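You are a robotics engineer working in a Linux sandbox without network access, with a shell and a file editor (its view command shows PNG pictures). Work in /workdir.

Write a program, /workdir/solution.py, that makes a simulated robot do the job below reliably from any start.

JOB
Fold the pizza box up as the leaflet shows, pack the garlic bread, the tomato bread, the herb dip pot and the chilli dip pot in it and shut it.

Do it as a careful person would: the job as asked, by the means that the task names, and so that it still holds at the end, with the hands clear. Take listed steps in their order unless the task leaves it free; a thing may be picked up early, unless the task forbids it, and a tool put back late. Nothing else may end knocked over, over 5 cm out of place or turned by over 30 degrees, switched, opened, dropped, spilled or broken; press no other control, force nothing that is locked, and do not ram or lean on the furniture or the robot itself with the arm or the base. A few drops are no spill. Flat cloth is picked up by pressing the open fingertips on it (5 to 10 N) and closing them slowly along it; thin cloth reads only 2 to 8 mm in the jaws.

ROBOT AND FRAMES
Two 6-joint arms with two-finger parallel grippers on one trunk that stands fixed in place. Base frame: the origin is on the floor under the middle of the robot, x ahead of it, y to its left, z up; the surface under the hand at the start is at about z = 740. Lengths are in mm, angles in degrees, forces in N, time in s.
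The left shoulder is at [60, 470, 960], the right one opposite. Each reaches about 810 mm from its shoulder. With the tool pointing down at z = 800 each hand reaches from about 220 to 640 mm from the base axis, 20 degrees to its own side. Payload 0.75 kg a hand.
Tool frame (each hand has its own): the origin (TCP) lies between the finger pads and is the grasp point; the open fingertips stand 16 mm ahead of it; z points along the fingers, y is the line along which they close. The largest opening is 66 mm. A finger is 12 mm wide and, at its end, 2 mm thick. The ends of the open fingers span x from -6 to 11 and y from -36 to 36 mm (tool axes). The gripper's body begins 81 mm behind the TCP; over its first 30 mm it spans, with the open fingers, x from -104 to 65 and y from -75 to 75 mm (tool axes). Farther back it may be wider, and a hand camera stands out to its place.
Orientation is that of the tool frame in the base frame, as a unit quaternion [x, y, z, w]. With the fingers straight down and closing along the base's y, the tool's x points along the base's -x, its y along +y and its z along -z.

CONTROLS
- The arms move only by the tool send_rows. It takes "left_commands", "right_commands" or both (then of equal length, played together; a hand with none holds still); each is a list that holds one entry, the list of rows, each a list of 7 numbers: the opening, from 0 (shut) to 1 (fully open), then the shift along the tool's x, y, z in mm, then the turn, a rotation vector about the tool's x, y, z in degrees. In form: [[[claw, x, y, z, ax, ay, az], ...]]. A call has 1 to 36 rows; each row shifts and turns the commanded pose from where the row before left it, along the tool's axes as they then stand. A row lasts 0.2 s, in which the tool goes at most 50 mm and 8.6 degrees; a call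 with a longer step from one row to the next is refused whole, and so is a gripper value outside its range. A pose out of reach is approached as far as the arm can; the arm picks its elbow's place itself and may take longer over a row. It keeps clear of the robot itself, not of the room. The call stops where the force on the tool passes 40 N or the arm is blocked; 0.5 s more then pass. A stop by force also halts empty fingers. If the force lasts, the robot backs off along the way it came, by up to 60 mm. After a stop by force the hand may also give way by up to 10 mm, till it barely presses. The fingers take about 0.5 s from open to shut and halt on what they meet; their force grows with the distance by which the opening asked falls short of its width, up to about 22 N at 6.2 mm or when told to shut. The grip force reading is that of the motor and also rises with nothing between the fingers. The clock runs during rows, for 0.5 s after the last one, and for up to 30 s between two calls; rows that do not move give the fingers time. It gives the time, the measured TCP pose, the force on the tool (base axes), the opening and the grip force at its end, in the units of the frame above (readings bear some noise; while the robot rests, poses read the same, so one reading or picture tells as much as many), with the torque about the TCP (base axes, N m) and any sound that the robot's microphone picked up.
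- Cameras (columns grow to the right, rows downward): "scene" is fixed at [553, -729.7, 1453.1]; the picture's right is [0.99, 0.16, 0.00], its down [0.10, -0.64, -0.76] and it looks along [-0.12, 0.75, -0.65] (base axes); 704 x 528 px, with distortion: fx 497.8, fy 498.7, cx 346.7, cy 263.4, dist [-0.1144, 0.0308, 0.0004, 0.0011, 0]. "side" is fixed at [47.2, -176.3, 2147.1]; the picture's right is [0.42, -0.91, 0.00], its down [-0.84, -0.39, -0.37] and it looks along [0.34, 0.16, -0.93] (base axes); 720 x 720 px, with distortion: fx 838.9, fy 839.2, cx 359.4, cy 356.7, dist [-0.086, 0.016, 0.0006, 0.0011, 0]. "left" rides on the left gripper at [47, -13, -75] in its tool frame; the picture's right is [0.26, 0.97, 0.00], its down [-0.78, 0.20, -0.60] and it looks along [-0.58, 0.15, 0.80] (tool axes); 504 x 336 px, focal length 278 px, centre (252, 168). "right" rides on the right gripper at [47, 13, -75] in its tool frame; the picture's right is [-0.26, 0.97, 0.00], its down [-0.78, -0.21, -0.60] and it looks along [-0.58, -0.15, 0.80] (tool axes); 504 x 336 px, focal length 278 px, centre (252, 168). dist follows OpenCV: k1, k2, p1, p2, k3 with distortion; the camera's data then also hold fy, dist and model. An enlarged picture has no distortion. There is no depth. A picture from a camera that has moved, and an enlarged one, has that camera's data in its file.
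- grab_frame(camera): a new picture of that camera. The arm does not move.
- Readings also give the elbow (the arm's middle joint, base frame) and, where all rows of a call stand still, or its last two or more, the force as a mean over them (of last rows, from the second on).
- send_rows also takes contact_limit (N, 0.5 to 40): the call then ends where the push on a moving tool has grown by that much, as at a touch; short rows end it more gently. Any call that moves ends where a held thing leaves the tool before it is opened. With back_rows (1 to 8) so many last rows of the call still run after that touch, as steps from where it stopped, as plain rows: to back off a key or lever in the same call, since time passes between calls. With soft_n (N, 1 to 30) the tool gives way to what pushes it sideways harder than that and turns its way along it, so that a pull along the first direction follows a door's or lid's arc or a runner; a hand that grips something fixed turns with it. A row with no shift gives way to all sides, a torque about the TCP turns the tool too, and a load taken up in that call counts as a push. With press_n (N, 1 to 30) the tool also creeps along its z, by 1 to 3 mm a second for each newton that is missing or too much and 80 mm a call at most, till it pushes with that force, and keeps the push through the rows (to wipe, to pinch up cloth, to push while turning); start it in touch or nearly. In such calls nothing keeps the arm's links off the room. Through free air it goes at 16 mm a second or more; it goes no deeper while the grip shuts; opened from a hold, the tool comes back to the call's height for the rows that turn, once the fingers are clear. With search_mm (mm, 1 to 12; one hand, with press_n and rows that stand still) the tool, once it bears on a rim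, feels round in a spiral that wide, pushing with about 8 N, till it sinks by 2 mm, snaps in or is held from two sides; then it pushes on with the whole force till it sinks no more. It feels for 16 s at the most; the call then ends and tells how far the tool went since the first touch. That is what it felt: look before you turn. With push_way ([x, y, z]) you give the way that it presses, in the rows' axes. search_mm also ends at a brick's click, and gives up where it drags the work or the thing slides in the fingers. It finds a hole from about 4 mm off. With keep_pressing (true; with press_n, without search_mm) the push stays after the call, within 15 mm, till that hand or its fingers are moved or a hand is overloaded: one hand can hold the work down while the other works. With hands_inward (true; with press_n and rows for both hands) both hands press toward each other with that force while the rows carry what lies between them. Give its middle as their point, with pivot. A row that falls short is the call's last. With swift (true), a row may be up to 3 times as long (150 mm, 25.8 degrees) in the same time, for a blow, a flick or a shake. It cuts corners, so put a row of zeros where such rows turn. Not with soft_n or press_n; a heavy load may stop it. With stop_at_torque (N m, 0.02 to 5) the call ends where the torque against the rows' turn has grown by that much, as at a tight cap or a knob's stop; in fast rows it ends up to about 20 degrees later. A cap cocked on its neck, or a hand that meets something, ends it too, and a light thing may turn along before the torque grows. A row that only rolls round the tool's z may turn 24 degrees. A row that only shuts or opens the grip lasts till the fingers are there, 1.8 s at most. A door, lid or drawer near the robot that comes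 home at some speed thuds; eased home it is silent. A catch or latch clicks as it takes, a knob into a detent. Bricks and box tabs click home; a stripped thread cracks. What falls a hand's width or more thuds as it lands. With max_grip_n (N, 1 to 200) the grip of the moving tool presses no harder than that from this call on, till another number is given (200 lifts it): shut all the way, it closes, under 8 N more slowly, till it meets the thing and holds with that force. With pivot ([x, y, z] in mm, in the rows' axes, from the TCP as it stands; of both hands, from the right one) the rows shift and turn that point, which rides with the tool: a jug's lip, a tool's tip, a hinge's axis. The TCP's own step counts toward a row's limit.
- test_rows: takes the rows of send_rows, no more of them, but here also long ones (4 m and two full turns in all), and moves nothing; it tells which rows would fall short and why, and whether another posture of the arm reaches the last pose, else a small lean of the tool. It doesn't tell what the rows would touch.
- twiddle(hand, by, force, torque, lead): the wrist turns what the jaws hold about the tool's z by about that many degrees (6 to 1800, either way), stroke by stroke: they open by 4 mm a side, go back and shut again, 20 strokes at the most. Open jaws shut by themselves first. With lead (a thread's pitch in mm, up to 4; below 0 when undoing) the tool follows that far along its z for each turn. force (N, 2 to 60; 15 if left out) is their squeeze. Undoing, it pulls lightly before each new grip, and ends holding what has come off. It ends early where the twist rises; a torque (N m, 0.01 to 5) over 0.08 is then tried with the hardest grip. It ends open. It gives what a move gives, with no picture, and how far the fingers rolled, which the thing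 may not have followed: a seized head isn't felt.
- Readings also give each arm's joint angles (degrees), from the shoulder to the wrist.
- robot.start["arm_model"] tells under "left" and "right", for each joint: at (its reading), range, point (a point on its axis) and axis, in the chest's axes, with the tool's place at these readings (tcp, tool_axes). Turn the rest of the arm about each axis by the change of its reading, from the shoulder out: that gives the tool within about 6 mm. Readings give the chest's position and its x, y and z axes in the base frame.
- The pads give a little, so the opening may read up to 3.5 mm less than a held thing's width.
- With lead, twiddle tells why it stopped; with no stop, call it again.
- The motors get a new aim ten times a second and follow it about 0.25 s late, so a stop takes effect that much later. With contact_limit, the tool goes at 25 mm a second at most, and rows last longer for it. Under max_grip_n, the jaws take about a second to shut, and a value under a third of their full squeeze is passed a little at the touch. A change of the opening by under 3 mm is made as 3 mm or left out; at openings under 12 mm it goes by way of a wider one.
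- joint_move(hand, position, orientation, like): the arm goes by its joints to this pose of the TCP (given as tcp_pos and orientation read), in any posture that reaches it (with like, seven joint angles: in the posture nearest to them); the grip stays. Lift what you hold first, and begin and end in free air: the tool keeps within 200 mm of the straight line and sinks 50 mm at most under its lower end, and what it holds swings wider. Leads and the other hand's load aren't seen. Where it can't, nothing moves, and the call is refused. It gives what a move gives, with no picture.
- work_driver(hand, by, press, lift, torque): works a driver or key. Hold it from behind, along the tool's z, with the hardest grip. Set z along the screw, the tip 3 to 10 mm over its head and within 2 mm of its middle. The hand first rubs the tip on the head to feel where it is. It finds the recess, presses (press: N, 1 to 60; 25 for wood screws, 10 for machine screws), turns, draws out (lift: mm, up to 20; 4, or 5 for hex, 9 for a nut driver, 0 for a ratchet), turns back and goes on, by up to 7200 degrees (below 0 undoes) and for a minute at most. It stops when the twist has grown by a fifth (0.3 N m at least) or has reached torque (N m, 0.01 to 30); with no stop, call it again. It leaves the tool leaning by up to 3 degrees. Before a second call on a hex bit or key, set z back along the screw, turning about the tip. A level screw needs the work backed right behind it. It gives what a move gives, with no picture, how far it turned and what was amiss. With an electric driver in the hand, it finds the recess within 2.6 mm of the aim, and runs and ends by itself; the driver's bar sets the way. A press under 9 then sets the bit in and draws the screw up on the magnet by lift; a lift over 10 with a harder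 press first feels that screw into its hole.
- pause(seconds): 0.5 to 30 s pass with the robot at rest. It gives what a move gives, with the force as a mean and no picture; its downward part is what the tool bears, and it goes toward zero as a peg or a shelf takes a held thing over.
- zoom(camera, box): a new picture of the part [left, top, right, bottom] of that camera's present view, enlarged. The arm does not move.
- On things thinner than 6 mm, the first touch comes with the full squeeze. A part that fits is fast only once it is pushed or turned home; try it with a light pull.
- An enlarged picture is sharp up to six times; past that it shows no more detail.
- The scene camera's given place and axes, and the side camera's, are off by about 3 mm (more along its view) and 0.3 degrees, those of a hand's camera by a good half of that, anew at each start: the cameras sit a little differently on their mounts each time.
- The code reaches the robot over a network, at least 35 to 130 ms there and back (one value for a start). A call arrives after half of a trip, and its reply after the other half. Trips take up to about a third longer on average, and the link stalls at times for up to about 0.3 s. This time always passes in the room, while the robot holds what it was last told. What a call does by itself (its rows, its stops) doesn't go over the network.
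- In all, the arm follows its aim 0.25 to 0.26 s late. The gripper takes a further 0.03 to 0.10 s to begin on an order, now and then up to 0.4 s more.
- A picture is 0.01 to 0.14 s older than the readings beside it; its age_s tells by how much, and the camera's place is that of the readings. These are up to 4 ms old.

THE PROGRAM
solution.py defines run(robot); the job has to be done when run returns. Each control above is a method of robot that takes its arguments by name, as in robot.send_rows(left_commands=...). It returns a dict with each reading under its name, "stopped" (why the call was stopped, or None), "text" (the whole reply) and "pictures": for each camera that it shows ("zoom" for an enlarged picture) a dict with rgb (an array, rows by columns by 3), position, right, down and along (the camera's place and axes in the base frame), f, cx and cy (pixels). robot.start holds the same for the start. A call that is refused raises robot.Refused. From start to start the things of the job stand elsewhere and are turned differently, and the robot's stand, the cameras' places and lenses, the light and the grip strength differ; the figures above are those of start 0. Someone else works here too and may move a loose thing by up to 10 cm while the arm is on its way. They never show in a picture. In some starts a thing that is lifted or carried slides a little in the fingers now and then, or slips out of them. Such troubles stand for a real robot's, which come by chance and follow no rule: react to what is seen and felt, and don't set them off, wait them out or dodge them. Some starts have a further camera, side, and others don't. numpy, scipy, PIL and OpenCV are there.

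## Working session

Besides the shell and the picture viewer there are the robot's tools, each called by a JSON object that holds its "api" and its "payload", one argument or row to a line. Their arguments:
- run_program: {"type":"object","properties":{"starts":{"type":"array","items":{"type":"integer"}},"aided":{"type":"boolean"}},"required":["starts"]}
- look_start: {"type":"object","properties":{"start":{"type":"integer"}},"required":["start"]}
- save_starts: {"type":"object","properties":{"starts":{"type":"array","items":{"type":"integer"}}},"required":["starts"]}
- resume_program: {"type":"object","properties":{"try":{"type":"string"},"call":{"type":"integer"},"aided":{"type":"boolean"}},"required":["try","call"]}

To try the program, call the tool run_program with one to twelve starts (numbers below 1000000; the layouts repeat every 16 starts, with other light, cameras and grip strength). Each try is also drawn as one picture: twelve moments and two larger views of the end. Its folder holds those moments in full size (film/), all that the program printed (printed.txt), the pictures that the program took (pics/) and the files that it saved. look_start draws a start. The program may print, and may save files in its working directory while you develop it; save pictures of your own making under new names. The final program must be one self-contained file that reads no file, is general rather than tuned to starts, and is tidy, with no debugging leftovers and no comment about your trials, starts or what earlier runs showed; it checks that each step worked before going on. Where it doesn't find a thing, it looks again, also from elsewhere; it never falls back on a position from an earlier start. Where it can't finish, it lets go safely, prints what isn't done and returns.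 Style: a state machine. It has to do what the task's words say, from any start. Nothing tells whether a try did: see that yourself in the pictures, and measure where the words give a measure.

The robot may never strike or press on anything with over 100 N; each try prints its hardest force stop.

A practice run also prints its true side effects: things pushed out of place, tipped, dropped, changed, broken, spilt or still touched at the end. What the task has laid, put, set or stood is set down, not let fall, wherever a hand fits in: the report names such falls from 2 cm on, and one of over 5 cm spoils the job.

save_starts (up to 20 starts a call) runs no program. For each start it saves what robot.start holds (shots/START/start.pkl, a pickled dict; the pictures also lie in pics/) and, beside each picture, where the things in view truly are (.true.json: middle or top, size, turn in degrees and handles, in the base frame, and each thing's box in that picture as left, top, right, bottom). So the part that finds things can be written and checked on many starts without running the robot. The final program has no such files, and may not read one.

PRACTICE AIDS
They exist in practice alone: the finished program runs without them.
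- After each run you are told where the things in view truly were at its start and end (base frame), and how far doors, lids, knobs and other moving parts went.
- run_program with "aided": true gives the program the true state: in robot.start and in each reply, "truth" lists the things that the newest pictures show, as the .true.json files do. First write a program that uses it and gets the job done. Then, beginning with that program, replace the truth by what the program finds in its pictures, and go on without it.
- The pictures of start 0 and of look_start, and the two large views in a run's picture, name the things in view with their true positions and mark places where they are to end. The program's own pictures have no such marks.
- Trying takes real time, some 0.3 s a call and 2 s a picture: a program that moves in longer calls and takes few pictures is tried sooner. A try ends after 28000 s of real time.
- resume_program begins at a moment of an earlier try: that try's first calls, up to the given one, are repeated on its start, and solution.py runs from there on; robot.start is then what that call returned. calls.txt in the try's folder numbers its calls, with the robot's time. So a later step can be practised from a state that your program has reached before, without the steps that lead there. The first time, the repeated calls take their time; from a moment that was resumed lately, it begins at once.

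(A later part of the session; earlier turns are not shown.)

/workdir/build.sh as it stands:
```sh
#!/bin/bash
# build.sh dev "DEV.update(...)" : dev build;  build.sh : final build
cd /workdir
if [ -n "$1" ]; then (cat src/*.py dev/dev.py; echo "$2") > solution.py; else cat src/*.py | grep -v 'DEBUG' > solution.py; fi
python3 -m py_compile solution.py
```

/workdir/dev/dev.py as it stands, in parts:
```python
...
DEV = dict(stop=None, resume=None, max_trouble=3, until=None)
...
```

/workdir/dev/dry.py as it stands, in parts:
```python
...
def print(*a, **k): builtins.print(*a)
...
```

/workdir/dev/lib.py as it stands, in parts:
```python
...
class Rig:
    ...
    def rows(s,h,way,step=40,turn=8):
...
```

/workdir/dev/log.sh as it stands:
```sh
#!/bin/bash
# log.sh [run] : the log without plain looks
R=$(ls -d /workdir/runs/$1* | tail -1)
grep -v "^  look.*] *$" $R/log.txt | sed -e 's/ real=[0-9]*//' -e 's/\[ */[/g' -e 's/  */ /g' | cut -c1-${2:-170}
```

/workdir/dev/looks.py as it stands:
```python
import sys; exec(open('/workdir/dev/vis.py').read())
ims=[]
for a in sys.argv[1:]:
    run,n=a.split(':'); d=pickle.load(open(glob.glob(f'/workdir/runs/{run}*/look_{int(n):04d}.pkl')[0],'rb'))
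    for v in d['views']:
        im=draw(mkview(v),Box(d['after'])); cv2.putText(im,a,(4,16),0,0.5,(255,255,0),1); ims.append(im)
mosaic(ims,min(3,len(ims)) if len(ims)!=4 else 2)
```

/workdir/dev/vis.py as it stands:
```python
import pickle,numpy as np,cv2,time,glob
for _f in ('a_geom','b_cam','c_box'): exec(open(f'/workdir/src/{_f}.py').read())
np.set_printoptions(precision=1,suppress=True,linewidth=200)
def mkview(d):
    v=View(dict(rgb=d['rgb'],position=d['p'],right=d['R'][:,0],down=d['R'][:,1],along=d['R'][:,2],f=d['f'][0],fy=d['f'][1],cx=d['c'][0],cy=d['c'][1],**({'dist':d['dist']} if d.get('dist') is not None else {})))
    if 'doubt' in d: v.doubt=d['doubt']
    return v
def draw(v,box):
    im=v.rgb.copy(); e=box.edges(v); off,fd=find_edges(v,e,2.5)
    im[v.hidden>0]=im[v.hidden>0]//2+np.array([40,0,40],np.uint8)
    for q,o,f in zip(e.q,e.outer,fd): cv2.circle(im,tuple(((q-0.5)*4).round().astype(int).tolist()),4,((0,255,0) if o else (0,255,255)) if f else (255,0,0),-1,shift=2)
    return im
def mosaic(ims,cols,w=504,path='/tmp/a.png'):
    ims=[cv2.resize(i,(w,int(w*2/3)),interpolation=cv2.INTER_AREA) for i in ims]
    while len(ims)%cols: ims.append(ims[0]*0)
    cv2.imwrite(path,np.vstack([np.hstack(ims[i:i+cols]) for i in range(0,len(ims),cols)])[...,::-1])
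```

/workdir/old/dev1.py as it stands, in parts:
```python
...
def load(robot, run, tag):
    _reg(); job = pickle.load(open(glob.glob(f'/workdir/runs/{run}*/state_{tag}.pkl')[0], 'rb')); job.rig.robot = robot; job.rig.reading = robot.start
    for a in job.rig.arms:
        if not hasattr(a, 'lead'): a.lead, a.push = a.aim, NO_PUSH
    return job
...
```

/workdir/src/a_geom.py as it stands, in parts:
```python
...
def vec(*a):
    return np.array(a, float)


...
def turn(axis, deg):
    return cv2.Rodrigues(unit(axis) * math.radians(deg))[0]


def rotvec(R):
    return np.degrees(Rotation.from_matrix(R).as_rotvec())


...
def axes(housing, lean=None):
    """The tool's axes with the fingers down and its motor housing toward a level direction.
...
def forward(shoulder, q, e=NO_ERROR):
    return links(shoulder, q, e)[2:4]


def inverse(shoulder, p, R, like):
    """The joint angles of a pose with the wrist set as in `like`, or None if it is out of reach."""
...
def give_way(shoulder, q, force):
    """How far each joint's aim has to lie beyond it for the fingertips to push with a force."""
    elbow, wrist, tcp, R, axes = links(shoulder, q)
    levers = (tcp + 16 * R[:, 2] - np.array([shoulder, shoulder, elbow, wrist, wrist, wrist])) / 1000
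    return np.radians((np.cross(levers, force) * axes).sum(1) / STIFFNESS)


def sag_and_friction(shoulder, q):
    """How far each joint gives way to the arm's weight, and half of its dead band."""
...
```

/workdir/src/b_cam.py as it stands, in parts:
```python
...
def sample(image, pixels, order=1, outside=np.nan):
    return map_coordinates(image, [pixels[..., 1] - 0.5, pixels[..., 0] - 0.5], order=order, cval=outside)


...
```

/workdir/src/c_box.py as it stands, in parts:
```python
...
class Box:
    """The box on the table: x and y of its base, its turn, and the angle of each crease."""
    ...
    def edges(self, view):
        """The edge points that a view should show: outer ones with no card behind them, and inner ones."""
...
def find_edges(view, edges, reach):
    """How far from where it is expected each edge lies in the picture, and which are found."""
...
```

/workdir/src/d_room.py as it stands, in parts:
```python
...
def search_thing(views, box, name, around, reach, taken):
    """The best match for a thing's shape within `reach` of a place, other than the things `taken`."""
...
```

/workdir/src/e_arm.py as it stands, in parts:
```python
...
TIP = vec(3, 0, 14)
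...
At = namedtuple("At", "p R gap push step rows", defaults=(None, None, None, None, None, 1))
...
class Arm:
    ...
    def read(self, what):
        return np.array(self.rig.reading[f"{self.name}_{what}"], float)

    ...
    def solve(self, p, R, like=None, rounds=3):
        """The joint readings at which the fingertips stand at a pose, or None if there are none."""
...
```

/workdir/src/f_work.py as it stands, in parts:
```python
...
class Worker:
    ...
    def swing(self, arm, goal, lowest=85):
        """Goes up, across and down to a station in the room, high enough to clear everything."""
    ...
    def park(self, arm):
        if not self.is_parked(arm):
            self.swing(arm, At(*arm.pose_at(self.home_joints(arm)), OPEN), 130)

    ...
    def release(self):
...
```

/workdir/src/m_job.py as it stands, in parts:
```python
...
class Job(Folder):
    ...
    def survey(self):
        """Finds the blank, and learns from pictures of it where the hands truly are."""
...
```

```bash
cd /workdir; dev/log.sh 096 200
```

```text
resume 095_start2 365
371 rolled [381. 135. 1.] nW 88 fW 86 nFE 90 fFE 90 nBE 91 fBE 88 FW 90 WT 21 IW 128 | p[-1.4 89.2 19.6] d[-1.4 4. 0.2] w31.9 F[-3. 0. 6.]
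374 squeezed [381. 135. 1.] nW 89 fW 88 nFE 90 fFE 90 nBE 91 fBE 88 FW 90 WT 60 IW 120 | p[-1.4 95.6 21.3] d[-1.4 2.1 2.3] w8.0 F[-8. 6. 6.]
376 (17, 20) [381. 135. 1.] nW 89 fW 88 nFE 90 fFE 90 nBE 91 fBE 88 FW 90 WT 60 IW 119 | p[-1.2 95.9 21.2] d[-1.2 2.4 2.2] w8.4 F[1. 1. 24.]
378 (17, 28) [381. 135. 1.] nW 89 fW 88 nFE 90 fFE 90 nBE 91 fBE 88 FW 90 WT 61 IW 119 | p[-1.3 95.9 17.4] d[-1.3 2.4 -1.6] w8.4 F[-0. -0. 27.]
380 (17, 35) [381. 135. 1.] nW 89 fW 88 nFE 90 fFE 90 nBE 91 fBE 88 FW 90 WT 61 IW 118 | p[-1.6 96.1 15.2] d[-1.6 2.6 -3.8] w8.4 F[2. -1. 26.]
382 (200, 35) [381. 135. 1.] nW 89 fW 88 nFE 90 fFE 90 nBE 91 fBE 88 FW 90 WT 61 IW 118 | p[-1.6 96.1 15. ] d[-1.6 2.6 -4. ] w8.0 F[1. -0. 28.]
384 [0. 8. -33.] [381. 135. 1.] nW 89 fW 88 nFE 90 fFE 90 nBE 91 fBE 88 FW 90 WT 61 IW 118 | p[-1.8 96. 15.1] d[-1.8 2.5 -3.9] w8.0 F[2. -8. 27.]
386 [0. -8. -33.] [381. 135. 1.] nW 89 fW 88 nFE 90 fFE 90 nBE 91 fBE 88 FW 90 WT 61 IW 118 | p[-1.8 96.2 14.8] d[-1.8 2.7 -4.2] w8.0 F[4. 4. 28.]
388 [6. 0. -33.] [381. 135. 1.] nW 89 fW 88 nFE 90 fFE 90 nBE 91 fBE 88 FW 90 WT 61 IW 118 | p[-1.8 95.9 14.9] d[-1.8 2.4 -4.1] w8.0 F[-3. -3. 28.]
390 end [381. 135. 1.] nW 89 fW 88 nFE 90 fFE 90 nBE 91 fBE 88 FW 90 WT 61 IW 118 | p[-2.3 95.4 15.1] d[-2.3 1.9 -3.9] w8.0 F[-1. -0. -9.]
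HALT
```

```bash
cd /workdir; cat > /tmp/t.py <<'E'
import glob
for f in sorted(glob.glob('/workdir/src/[a-e]*.py')): exec(open(f).read())
sh = vec(60,-470,960)
for bx,by in ((375,110),(375,140),(410,110),(410,140),(375,60)):
  for u in (-25,):
    print('box',bx,by,'u',u)
    for lean in (54,60,66,72,78):
        o=[]
        for spin in (0,-12,-24,-36):
            R = turn(Z, spin) @ axes(Y, -lean * Y)
            p = vec(bx+u, by+102, 798)
            q = inverse(sh, p - R@TIP, R, vec(0,0,0,0,1,0))
            if q is None: o.append('      -      '); continue
            lead = q + give_way(sh,q,-30*Z) - sag_and_friction(sh,q)[0]
            pc,Rc = forward(sh, lead)
            o.append('%3.0f/%3.0f e%3.0f w%4.0f z%3.0f' % (np.degrees(q[1]), np.degrees(lead[1]), np.degrees(lead[2]), np.degrees(q[4]), pc[2]))
        print(' lean',lean,*o,sep=' | ')
E
python3 /tmp/t.py
```

```text
box 375 110 u -25
 lean | 54 |  68/ 71 e 42 w  32 z747 |  64/ 67 e 51 w  19 z746 |  63/ 66 e 53 w  13 z743 |  64/ 67 e 50 w  21 z746
 lean | 60 |  67/ 70 e 48 w  28 z747 |  63/ 66 e 57 w  13 z747 |  62/ 65 e 59 w   2 z742 |  63/ 66 e 56 w  16 z747
 lean | 66 |  67/ 70 e 53 w  28 z745 |  63/ 66 e 61 w  15 z744 |  62/ 65 e 63 w   8 z739 |  64/ 67 e 60 w  17 z744
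 lean | 72 |  68/ 71 e 55 w  31 z743 |  64/ 67 e 63 w  21 z739 |  63/ 66 e 65 w  18 z737 |  65/ 68 e 62 w  22 z740
 lean | 78 |  70/ 73 e 55 w  35 z740 |  66/ 69 e 64 w  29 z737 |  65/ 68 e 66 w  26 z735 |  67/ 70 e 63 w  29 z737
box 375 140 u -25
 lean | 54 |       -       |  75/ 79 e 27 w  29 z739 |  73/ 76 e 32 w  24 z738 |  79/ 82 e 21 w  34 z739
 lean | 60 |  80/ 84 e 21 w  35 z740 |  71/ 75 e 40 w  17 z739 |  70/ 73 e 43 w  11 z736 |  73/ 76 e 37 w  21 z740
 lean | 66 |  76/ 80 e 33 w  28 z740 |  70/ 74 e 46 w  12 z740 |  69/ 72 e 48 w   2 z740 |  71/ 75 e 43 w  17 z740
 lean | 72 |  76/ 80 e 37 w  28 z739 |  71/ 74 e 49 w  15 z736 |  70/ 73 e 52 w  10 z732 |  72/ 75 e 47 w  19 z738
 lean | 78 |  78/ 81 e 39 w  31 z736 |  72/ 76 e 50 w  22 z732 |  71/ 75 e 53 w  19 z730 |  73/ 77 e 48 w  24 z734
box 410 110 u -25
 lean | 54 |       -       |  69/ 73 e 39 w  25 z743 |  67/ 70 e 44 w  18 z740 |  69/ 72 e 41 w  22 z742
 lean | 60 |  74/ 77 e 34 w  34 z744 |  67/ 71 e 47 w  18 z743 |  66/ 69 e 51 w   6 z739 |  67/ 70 e 49 w  14 z743
 lean | 66 |  73/ 76 e 40 w  31 z743 |  67/ 70 e 52 w  16 z743 |  65/ 69 e 56 w   5 z737 |  66/ 70 e 54 w  13 z742
 lean | 72 |  74/ 77 e 43 w  32 z741 |  68/ 71 e 55 w  21 z739 |  66/ 70 e 59 w  14 z734 |  67/ 71 e 56 w  18 z738
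 lean | 78 |  75/ 78 e 44 w  35 z738 |  70/ 73 e 56 w  27 z735 |  68/ 71 e 60 w  23 z732 |  69/ 72 e 57 w  25 z734
box 410 140 u -25
 lean | 54 |       -       |       -       |       -       |       -      
 lean | 60 |       -       |       -       |  77/ 80 e 28 w  18 z733 |       -      
 lean | 66 |       -       |  77/ 80 e 32 w  18 z736 |  74/ 77 e 38 w   5 z731 |  76/ 80 e 33 w  16 z736
 lean | 72 |       -       |  76/ 80 e 37 w  16 z736 |  74/ 77 e 43 w   5 z729 |  76/ 79 e 38 w  15 z736
 lean | 78 |       -       |  78/ 81 e 39 w  20 z732 |  75/ 79 e 44 w  14 z727 |  77/ 81 e 40 w  19 z731
box 375 60 u -25
 lean | 54 |  57/ 60 e 65 w  28 z756 |  54/ 57 e 72 w  14 z755 |  53/ 56 e 74 w   2 z750 |  54/ 57 e 72 w  13 z755
 lean | 60 |  57/ 60 e 69 w  28 z754 |  54/ 57 e 76 w  16 z753 |  53/ 56 e 78 w   8 z748 |  54/ 57 e 76 w  15 z752
 lean | 66 |  58/ 61 e 72 w  31 z752 |  55/ 58 e 78 w  22 z749 |  54/ 57 e 81 w  18 z746 |  55/ 58 e 79 w  21 z748
 lean | 72 |  60/ 62 e 73 w  37 z749 |  57/ 60 e 80 w  30 z746 |  56/ 59 e 82 w  27 z744 |  56/ 59 e 80 w  29 z746
 lean | 78 |  62/ 65 e 73 w  43 z747 |  59/ 62 e 80 w  38 z744 |  58/ 61 e 83 w  36 z743 |  59/ 62 e 81 w  37 z744
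```

```bash
cd /workdir; cat > exp/y2.py <<'E'
import re
def exp(self):
    arm = self.right
    self.release(); self.park(self.left)
    self.swing(arm, At(vec(340, 150, 900), turn(Z, -15) @ axes(Y, -72 * Y), 0))
    def test(poses):
        p0, R0 = arm.sent; rows = []
        for p, R in poses:
            rows.append([0, *(R0.T @ (p - p0)).tolist(), *rotvec(R0.T @ R).tolist()]); p0, R0 = p, R
        return self.rig.robot.test_rows(right_commands=[rows])['text']
    first = True
    for lean in (72, 62):
      for spin in (-12, -24, -36):
        for y in (160, 230):
            R = turn(Z, spin) @ axes(Y, -lean * Y); o = []
            for push in (0, 30):
                q = arm.solve(vec(345, y, 798), R)
                if q is None: continue
                lead = q + give_way(arm.shoulder, q, -push * Z) - sag_and_friction(arm.shoulder, q)[0]
                p, Rc = forward(arm.shoulder, lead)
                t = test([(p + vec(20, -10, 60), Rc), (p, Rc), (p - 150 * X, Rc)])
                if first: print(t); first = False
                o.append(' '.join(re.findall(r'row \d: [^;]*; short by [\d.]+', t)))
            print(lean, spin, y, o)
DEV.update(exp=exp, resume=('095_start2', 365))
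E
./build.sh dev "$(cat exp/y2.py)"
```

```text
(no output)
```

{"api": "resume_program", "payload": {
  "try": "095_start2",
  "call": 365
}}

```text
start 2: the program ran to its end; ended at 814 s after 23 calls; force stops 0; side effects: none; picture: runs/097_start2/film.png
truly, at the start (base frame, mm): pizza box middle [411.0, 154.0, 741.0], turned 159.0 degrees; garlic bread middle [466.0, 466.0, 750.0], turned -105.0 degrees; pizza box inside top [410.0, 153.0, 743.0], turned 159.0 degrees; tomato bread middle [671.0, 419.0, 750.0], turned -102.0 degrees; herb dip pot middle [401.0, -296.0, 751.0], turned -76.0 degrees; chilli dip pot middle [588.0, -284.0, 751.0], turned -108.0 degrees; pizza box wall top middle [463.0, 293.0, 741.0], turned to 0.0 degrees (shut 90.0, open 0.0); pizza box inner wall middle [472.0, 318.0, 741.0], turned to 0.0 degrees (shut 90.0, open 0.0); pizza box front wall middle [453.0, 267.0, 741.0], turned to -0.0 degrees (shut 90.0, open 0.0); pizza box right front ear middle [346.0, 309.0, 741.0], turned to -0.0 degrees (shut 90.0, open 0.0); pizza box lid middle [328.0, -67.0, 741.0], turned to 0.0 degrees (shut 90.0, open 0.0); pizza box left front ear middle [562.0, 228.0, 741.0], turned to -0.0 degrees (shut 90.0, open 0.0); pizza box back wall middle [369.0, 41.0, 741.0], turned to -0.0 degrees (shut 90.0, open 0.0); pizza box left lid wing middle [426.0, -107.0, 741.0], turned to 0.0 degrees (shut 90.0, open 0.0); pizza box right lid wing middle [228.0, -33.0, 741.0], turned to 0.0 degrees (shut 90.0, open 0.0); pizza box left back ear middle [477.0, 1.0, 741.0], turned to 0.0 degrees (shut 90.0, open 0.0)
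truly, at the end (base frame, mm): pizza box middle [381.0, 135.0, 741.0], turned -179.0 degrees; garlic bread middle [466.0, 466.0, 750.0], turned -105.0 degrees; pizza box inside top [381.0, 133.0, 743.0], turned -179.0 degrees; tomato bread middle [671.0, 419.0, 750.0], turned -102.0 degrees; herb dip pot middle [401.0, -296.0, 751.0], turned -76.0 degrees; chilli dip pot middle [588.0, -284.0, 751.0], turned -108.0 degrees; pizza box right side middle [289.0, 132.0, 766.0], turned to 88.3 degrees (shut 90.0, open 0.0); pizza box right front ear middle [316.0, 226.0, 766.0], turned to 90.2 degrees (shut 90.0, open 0.0); pizza box right back ear middle [318.0, 41.0, 766.0], turned to 91.3 degrees (shut 90.0, open 0.0); pizza box inner wall middle [377.0, 272.0, 807.0], turned to 18.0 degrees (shut 90.0, open 0.0); pizza box wall top middle [378.0, 264.0, 781.0], turned to 5.8 degrees (shut 90.0, open 0.0); pizza box front wall middle [378.0, 247.0, 760.0], turned to 50.5 degrees (shut 90.0, open 0.0); pizza box left side middle [474.0, 137.0, 766.0], turned to 85.4 degrees (shut 90.0, open 0.0); pizza box left front ear middle [443.0, 229.0, 768.0], turned to 90.4 degrees (shut 90.0, open 0.0); pizza box left back ear middle [450.0, 42.0, 768.0], turned to 88.0 degrees (shut 90.0, open 0.0); pizza box back wall middle [384.0, 14.0, 742.0], turned to 0.2 degrees (shut 90.0, open 0.0)
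truly, parts that move: pizza box wall top turns from 90 (shut) to 0 (open) degrees: 0 at the start, 0 to 5.8 on the way, 5.8 at the end; pizza box inner wall turns from 90 (shut) to 0 (open) degrees: 0 at the start, 0 to 18 on the way, 18 at the end; pizza box front wall turns from 90 (shut) to 0 (open) degrees: -0 at the start, -0 to 50.5 on the way, 50.5 at the end; pizza box right front ear turns from 90 (shut) to 0 (open) degrees: -0 at the start, -0 to 90.2 on the way, 90.2 at the end; pizza box lid turns from 90 (shut) to 0 (open) degrees: 0 at the start, -0.2 to 0 on the way, -0.2 at the end; pizza box left front ear turns from 90 (shut) to 0 (open) degrees: -0 at the start, -0 to 90.4 on the way, 90.4 at the end; pizza box back wall turns from 90 (shut) to 0 (open) degrees: -0 at the start, -0 to 0.2 on the way, 0.2 at the end; pizza box left lid wing turns from 90 (shut) to 0 (open) degrees: 0 at the start, 0 to 0 on the way, 0 at the end
HALT
```

```bash
cd /workdir; dev/log.sh 097 330
```

```text
resume 095_start2 365
right hand would fall short: row 3 (row 3: the arm would meet the robot's body; short by 63.0 mm and 0.0 degrees; no clear posture reaches the last pose from here; it does with the tool turned by [-29.0, 8.0, 1.0] degrees about the base axes)
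72 -12 160 ["row 3: the arm would meet the robot's body; short by 63.0", "row 3: the arm would meet the robot's body; short by 79.0"]
72 -12 230 ["row 3: the arm would meet the robot's body; short by 35.0", "row 3: the arm would meet the robot's body; short by 76.0"]
72 -24 160 []
72 -24 230 ['row 1: joint 4 at its end (1 is at the shoulder); short by 11.0', 'row 1: joint 4 at its end (1 is at the shoulder); short by 13.0']
72 -36 160 ['row 1: joint 4, 6 at its end (1 is at the shoulder); short by 35.0', 'row 1: joint 4, 6 at its end (1 is at the shoulder); short by 78.0']
72 -36 230 ['row 1: joint 4, 6 at its end (1 is at the shoulder); short by 56.0', 'row 1: joint 4, 6 at its end (1 is at the shoulder); short by 92.0']
62 -12 160 ["row 3: the arm would meet the robot's body; short by 21.0", "row 3: the arm would meet the robot's body; short by 75.0"]
62 -12 230 ["row 3: the arm would meet the robot's body; short by 21.0", "row 3: the arm would meet the robot's body; short by 79.0"]
62 -24 160 []
62 -24 230 ["row 1: the arm can't take that pose from this posture; short by 21.0", "row 1: the arm can't take that pose from this posture; short by 35.0"]
62 -36 160 ['row 1: joint 4 at its end (1 is at the shoulder); short by 31.0', 'row 1: joint 4 at its end (1 is at the shoulder); short by 71.0']
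62 -36 230 ['row 1: joint 4 at its end (1 is at the shoulder); short by 54.0', 'row 1: joint 4 at its end (1 is at the shoulder); short by 89.0']
HALT
```

```bash
cd /workdir; for s in 1 2 3 4 5 6; do echo "-- $s"; grep -A1 -E "^   w [0-9.]+ ?[0-9. ]*$" runs/095_start$s/log.txt | grep -v "^--" | paste - - | sed -E 's/ +look ([0-9]+) [lr] [0-9.\/]+ \[.*\] err \[.*\]/ @\1/; s/\t//; s/ +/ /g' | cut -c1-70 | paste - - ; done
```

```text
-- 1
 w 59.9 51.3 51.3 @89 nW -0/0	 w 59.8 50.4 50.4 @105 nW 1/1
 w 58.3 49.0 49.0 @123 nW 9/9	 w 59.4 49.9 49.9 @141 nW 27/26
 w 2.0 @153 nW 58/57	 w 59.9 52.6 52.6 @186 fW 3
 w 57.1 47.5 47.5 @203 fW 20	 w 2.0 @214 fW 58
 w 3.2 @318 nW 90/89	 w 3.8 @329 fW 87
 w 58.7 50.8 50.8 @346 WT 6/14 IW 10/-1	 w 0.0 @370 FW 27/-0 WT 9 IW 18/-1
 w 57.8 48.8 48.8 @402 WT 6/15 IW 12/3	 w 2.7 @416 FW 50 WT 6/20 IW 18/5
 w 62.5 46.6 46.6 @470 flap 27	 w 60.8 47.5 47.5 @508 fWg 9/10
 w 60.5 47.9 47.9 @523 fWg 32/32	 w 2.0 @534 fWg 62/61
 w 58.5 46.6 46.6 @562 nWg 1/0	 w 57.4 46.1 46.1 @580 nWg 0/0
 w 58.9 47.0 47.0 @596 nWg 0/0	 w 58.1 45.7 45.7 @612 nWg 0/0
 w 57.2 45.7 45.7 @627 nWg 15/15	 w 54.2 46.1 46.1 @643 nWg 38/36
 w 2.0 @654 nWg 62/59	 w 1.8 @677 flap 80/74
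-- 2
 w 63.8 @91 nW -2/-0	 w 58.1 48.6 48.6 @119 nW 9/10
 w 57.4 49.4 49.4 @136 nW 32/29	 w 1.9 @149 nW 68/66
 w 61.2 52.1 52.1 @196 fW 8	 w 57.4 47.5 47.5 @212 fW 27
 w 1.9 @223 fW 60	 w 3.4 @314 nW 90/89
 w 3.8 @327 fW 87	 w 58.1 48.6 48.6 @342 WT 6/5 IW 23/25
 w 2.3 @365 FW 49 WT 9/6 IW 16/18	 w 3.4 @539 nW 90/89 WT 15/84 IW 78/4
 w 1.9 @554 FW 49 WT 9/65 IW 24/-7	
-- 3
 w 60.2 50.8 50.8 @76 nW 10/10	 w 57.7 47.9 47.9 @93 nW 29/29
 w 1.8 @105 nW 56/56	 w 59.5 49.3 49.3 @144 fW 23
 w 1.8 @156 fW 58	 w 3.5 @275 nW 89/88
 w 3.8 @287 fW 87/86	 w 61.2 53.2 53.2 @305 WT 6/3 IW 23/25
 w 2.1 @328 FW 49 WT 9/3 IW 15/21	
-- 4
 w 57.6 48.1 48.1 @74 nW 7/8	 w 58.0 49.0 49.0 @90 nW 21/22
 w 1.9 @103 nW 59/57	 w 60.4 52.9 52.9 @157 fW 3
 w 59.7 51.5 51.5 @173 fW 25	 w 1.9 @187 fW 59/56
 w 3.2 @294 nW 88/87	 w 3.9 @308 fW 87/86
 w 60.4 51.7 51.7 @324 WT 6/14 IW 9/-1	 w 0.0 @339 FW 32/-0 WT 12 IW 15/-2
 w 0.0 @370 FW 30/-0 WT 9 IW 15/-2	 w 0.0 @402 FW 34 WT 9/12 IW 15/-2
 w 0.0 @434 FW 29/-0 WT 12 IW 15/-2	 w 0.0 @463 FW 32/-0 WT 12 IW 16/-1
-- 5
 w 58.5 48.4 48.4 @82 nW 25/24	 w 2.0 @93 nW 58/57
 w 56.9 48.0 48.0 @130 fW 8/7	 w 58.1 48.0 48.0 @147 fW 27/26
 w 2.0 @160 fW 59/57	
-- 6
 w 59.8 52.7 52.7 @102 nW 15/15	 w 57.2 49.0 49.0 @115 nW 35/35
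 w 3.2 @127 nW 61/61	 w 59.8 50.9 50.9 @174 fW 17/16
 w 2.0 @186 fW 58/56	 w 3.4 @285 nW 91/89
 w 4.0 @297 fW 87/86	 w 61.9 52.9 52.9 @314 WT 6/15 IW 13/-1
 w 2.5 @339 FW 50 WT 0/17 IW 17/1	 w 60.1 46.6 46.6 @392 flap 25
 w 58.7 49.7 49.7 @453 fWg 9/12	 w 57.2 45.2 45.2 @468 fWg 32/33
 w 1.8 @479 fWg 62/60	 w 60.1 47.5 47.5 @503 nWg 20/26
 w 2.0 @515 nWg 55/60	 w 1.8 @537 flap 80/74
 w 41.9 w 40.9	 @593 w 41.9
 w 39.2 @616 	 w 49.0 w 48.8
 @640 w 51.1	 w 51.1 @660 
```

```bash
cd /workdir; dev/log.sh 095_start5 150 | sed -n '/== fold_ears/,$p' | head -24; dev/log.sh 095_start6 150 | grep -B3 -A6 "STOP" | head -30
```

```text
== fold_ears @173 t=375
slide [403.8 120. 7.2] to [401. 125. 0.]
While folding the ears in: the box does not look as expected
 at look < hover < prepare < turn_ear < fold_ears
 snap 196 trouble [402. 129. 3.] tip 0 FW 0 WT -0 IW -0 BW -0 lid -0 fWg 0 flap 0
== fold_ears @210 t=455
While folding the ears in: the box does not look as expected
 at look < hover < prepare < turn_ear < fold_ears
 snap 216 trouble [403. 129. 3.] tip 0 FW 0 WT -0 IW -0 BW -0 lid -0 fWg 0 flap 0
== fold_ears @230 t=497
While folding the ears in: the box does not look as expected
 at look < hover < prepare < turn_ear < fold_ears
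 snap 236 trouble [405. 129. 4.] tip 0 FW 0 WT -0 IW -0 BW -0 lid 0 fWg 0 flap 0
== fold_ears @250 t=540
While folding the ears in: the box does not look as expected
 at look < hover < prepare < turn_ear < fold_ears
 snap 256 trouble [407. 130. 4.] tip 0 FW 0 WT -0 IW -0 BW -0 lid 0 fWg 0 flap 0
== fold_ears @270 t=582
While folding the ears in: the box does not look as expected
 at look < hover < prepare < turn_ear < fold_ears
 snap 276 trouble [408. 131. 5.] tip 0 FW 0 WT -0 IW -0 BW -0 lid 0 fWg 0 flap 0
HALT
== fold_ears @199 t=464
 look 214 l 0.89/163 [421.6 123. -0.4] err [10.6 1. -0.4] nW 83/84 nFE 87/89
== fold_ears @214 t=506
 STOP 222 send_rows stopped in row 5 (left hand): the held thing left the tool; the commanded pose is now the measured one
While folding the ears in: stopped in row 5 (left hand): the held thing left the tool; the commanded pose is now the measured one
 at call < _logged < play < move < go < turn_ear < fold_ears
 snap 226 trouble [413. 122. -1.] tip 0 fW 79 FW 0 WT -0 IW -0 lid 0 fWg 0 flap 0
 look 240 * 0.94/620 [428. 117. -2.5] err [10. 2. 0.5] fW 79 fFE 89
== fold_ears @240 t=561
 look 252 l 0.90/152 [428. 116.7 -2.4] err [10. 1.7 0.6] nW 82/79 nBE 89
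```

```bash
cd /workdir; grep -E "look (19[0-9]|21[0-9])" runs/095_start5/log.txt; python3 dev/looks.py 095_start5:194 095_start5:214
```

```text
  look 194 l 0.49/20 [397.2 121.9   2.9] err [-4.8 -7.1 -0.1] 
  look 210 * 0.88/626 [398.9 123.9   3.1] err [-4.1 -5.1  0.1] 
  look 214 l 0.53/23 [397.9 122.2   3.1] err [-5.1 -6.8  0.1] 
```

View /tmp/a.png

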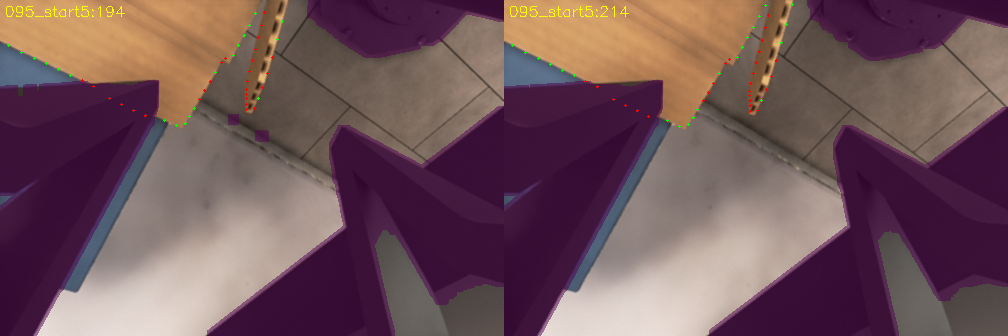

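```bash
cd /workdir; cat src/b_cam.py; cat dev/vis.py
```

```text
# ------------------------------------------------------------------- cameras

class View:
    """A picture, what its colours tell, and the camera that took it."""

    def __init__(self, picture):
        self.rgb = np.asarray(picture["rgb"])
        self.p = np.array(picture["position"], float)
        self.R = np.column_stack([picture["right"], picture["down"], picture["along"]])
        self.f = vec(picture["f"], picture.get("fy", picture["f"]))
        self.c = vec(picture["cx"], picture["cy"])
        self.dist = np.array(picture["dist"], float) if "dist" in picture else None
        self.size = vec(*self.rgb.shape[1::-1])
        self.doubt = vec(1.5, 1.5, 1.5)
        self.smooth = cv2.GaussianBlur(self.rgb.astype(np.float32), (0, 0), 0.7)
        bright = self.smooth.sum(-1)
        self.light = np.log(bright + 40)
        self.warm = self.smooth[..., 0] - self.smooth[..., 2]
        tint = self.warm / (bright + 60)
        robot = ((self.smooth.max(-1) < 75) & (np.abs(self.warm) < 16)).astype(np.uint8)
        self.hidden = cv2.dilate(cv2.erode(robot, np.ones((5, 5))), np.ones((11, 11)))
        self.card = np.clip((tint - 0.06) / 0.04, 0, 1)
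        self.table = np.clip((-tint - 0.05) / 0.04, 0, 1) * (self.smooth[..., 2] > self.smooth[..., 1])
        evidence = (1.25 * self.card - 0.75 * self.table - 0.25) * (1 - self.hidden)
        self.evidence = cv2.resize(evidence.astype(np.float32), None, fx=0.5, fy=0.5, interpolation=cv2.INTER_AREA)

    def placed(self, p, R):
        other = object.__new__(View)
        other.__dict__.update(self.__dict__, p=p, R=R)
        return other

    def moved(self, x, about):
        """The view from a camera that is shifted by x[:3] and turned by x[3:] about a point."""
        R = from_rotvec(x[3:])
        return self.placed(about + R @ (self.p - about) + x[:3], R @ self.R)

    def depth(self, P):
        return (P - self.p) @ self.R[:, 2]

    def project(self, P):
        d = (P - self.p) @ self.R
        a = d[..., :2] / np.maximum(d[..., 2:], 1e-3)
        if self.dist is not None:
            k1, k2, p1, p2, k3 = self.dist
            x, y = np.clip(a[..., 0], -1.5, 1.5), np.clip(a[..., 1], -1.5, 1.5)
            r = x * x + y * y
            s = 1 + k1 * r + k2 * r * r + k3 * r**3
            a = np.stack([x * s + 2 * p1 * x * y + p2 * (r + 2 * x * x),
                          y * s + p1 * (r + 2 * y * y) + 2 * p2 * x * y], -1)
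        return self.c + self.f * a

    def normals(self, P, along, out):
        """Pixels of edge points, and the picture's unit vectors across the edge, to the side `out`."""
        q = self.project(P)
        n = (self.project(P + along) - q)[:, ::-1] * [1, -1]
        n /= np.maximum(np.linalg.norm(n, axis=1), 1e-9)[:, None]
        return q, n * np.where(((self.project(P + out) - q) * n).sum(1) < 0, -1, 1)[:, None]

    def mask(self, polygons, scale=1.0):
        """The pixels that some flat polygons cover."""
        mask = np.zeros((self.size[::-1] * scale).round().astype(int), np.uint8)
        for P in polygons:
            d = self.depth(P) - 20
            if d.min() < 0:
                ahead = []
                for a, b, da, db in zip(P, np.roll(P, -1, 0), d, np.roll(d, -1)):
                    ahead += [a] * int(da > 0) + [a + (b - a) * da / (da - db + 1e-9)] * int(da * db < 0)
                P = np.array(ahead)
            if len(P):
                cv2.fillPoly(mask, [((self.project(P) * scale - 0.5) * 16).astype(np.int32)], 1, shift=4)
        return mask

    def from_above(self, image, corner, shape, mm, z):
        """An image as it lies on a level plane, zero where unseen. Index i runs along x, j along y."""
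        i, j = np.indices(shape)
        q = self.project(np.stack([corner[0] + mm * i, corner[1] + mm * j, np.full(shape, z)], -1)) - 0.5
        return cv2.remap(image.astype(np.float32), np.clip(q, -9, 9999).astype(np.float32), None, cv2.INTER_LINEAR)


def sample(image, pixels, order=1, outside=np.nan):
    return map_coordinates(image, [pixels[..., 1] - 0.5, pixels[..., 0] - 0.5], order=order, cval=outside)


def falls(image, hidden, q, n, reach):
    """Offsets along the normals, and how steeply the image falls at each."""
    s = np.arange(-reach - 1.5, reach + 1.6, 0.5)
    line = q[:, None] + s[None, :, None] * n[:, None]
    profile = sample(image, line)
    return s[2:-2], np.nan_to_num(profile[:, :-4] - profile[:, 4:]) * (sample(hidden, line[:, 2:-2], 0, 1) == 0)


def steepest(s, fall, least):
    """The offset of the steepest near fall along each normal, and which of them are clear edges."""
    k = np.clip(np.argmax(fall * np.exp(-(s / s[-1])**2 / 2), 1), 1, len(s) - 2)
    a, b, c = (fall[np.arange(len(k)), k + i] for i in (-1, 0, 1))
    offset = s[k] + 0.25 * np.clip((a - c) / np.minimum(a - 2 * b + c, -1e-6), -2, 2)
    return offset, (b > least) & (a > 0) & (c > 0)


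import pickle,numpy as np,cv2,time,glob
for _f in ('a_geom','b_cam','c_box'): exec(open(f'/workdir/src/{_f}.py').read())
np.set_printoptions(precision=1,suppress=True,linewidth=200)
def mkview(d):
    v=View(dict(rgb=d['rgb'],position=d['p'],right=d['R'][:,0],down=d['R'][:,1],along=d['R'][:,2],f=d['f'][0],fy=d['f'][1],cx=d['c'][0],cy=d['c'][1],**({'dist':d['dist']} if d.get('dist') is not None else {})))
    if 'doubt' in d: v.doubt=d['doubt']
    return v
def draw(v,box):
    im=v.rgb.copy(); e=box.edges(v); off,fd=find_edges(v,e,2.5)
    im[v.hidden>0]=im[v.hidden>0]//2+np.array([40,0,40],np.uint8)
    for q,o,f in zip(e.q,e.outer,fd): cv2.circle(im,tuple(((q-0.5)*4).round().astype(int).tolist()),4,((0,255,0) if o else (0,255,255)) if f else (255,0,0),-1,shift=2)
    return im
def mosaic(ims,cols,w=504,path='/tmp/a.png'):
    ims=[cv2.resize(i,(w,int(w*2/3)),interpolation=cv2.INTER_AREA) for i in ims]
    while len(ims)%cols: ims.append(ims[0]*0)
    cv2.imwrite(path,np.vstack([np.hstack(ims[i:i+cols]) for i in range(0,len(ims),cols)])[...,::-1])
```

```bash
cd /workdir; cat > /tmp/t.py <<'E'
exec(open('/workdir/dev/vis.py').read())
for n in (194,214):
    d=pickle.load(open(f'/workdir/runs/095_start5/look_{n:04d}.pkl','rb')); v=mkview(d['views'][0]); b=Box(d['after']); e=b.edges(v)
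    off,fd=find_edges(v,e,2.5); k=e.outer&~fd&(sample(v.hidden,e.q,0,1)==0)
    print(sample(v.card,e.q[k]+4*e.n[k]), sample(v.table,e.q[k]+4*e.n[k]))
E
python3 /tmp/t.py
cat > /tmp/t2.py <<'E'
import sys; exec(open('/workdir/dev/vis.py').read()); exec(open('/workdir/src/d_room.py').read())
vs,st=pickle.load(open('/workdir/runs/095_start1/survey.pkl','rb')); views=[mkview(v) for v in vs]; box=Box(st)
for name in ('garlic bread','herb dip pot'):
    for y in (330,-160):
        found=[]
        for i in range(3):
            t=search_thing(views,box,name,vec(500,y),330,found); found.append(t); print(name,y,np.array(t[1:4]),round(float(t.score),2))
mosaic([v.rgb for v in views[-7:-3]],2)
E
python3 /tmp/t2.py
```

```text
[0.3 0.1 0.2 0.1 0.3 0.3 0.3 0.4 0.4 0.4 0.4 0.5 0.4 0.3 0.3 0.3 1.  1.  0.  0.1 0.4 0.3] [0. 0. 0. 0. 0. 0. 0. 0. 0. 0. 0. 0. 0. 0. 0. 0. 0. 0. 0. 0. 0. 0.]
[0.2 0.1 0.2 0.2 0.3 0.3 0.4 0.4 0.5 0.5 0.5 0.5 0.3 0.3 0.3 0.3 1.  1.  0.2 0.4 0.3] [0. 0. 0. 0. 0. 0. 0. 0. 0. 0. 0. 0. 0. 0. 0. 0. 0. 0. 0. 0. 0.]
garlic bread 330 [546. 508.  23.] 0.79
garlic bread 330 [296.  479.5   2. ] 0.66
garlic bread 330 [190.5 434.   88. ] 0.39
garlic bread -160 [ 656. -180.  176.] 0.68
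garlic bread -160 [ 448. -321.  110.] 0.63
garlic bread -160 [ 355.  -462.5   84. ] 0.36
herb dip pot 330 [552. 511.   0.] 0.62
herb dip pot 330 [287. 475.   0.] 0.53
herb dip pot 330 [528.5 500.    0. ] 0.4
herb dip pot -160 [ 444.  -311.5    0. ] 0.89
herb dip pot -160 [ 643. -179.    0.] 0.78
herb dip pot -160 [ 353.5 -371.5    0. ] 0.43
```

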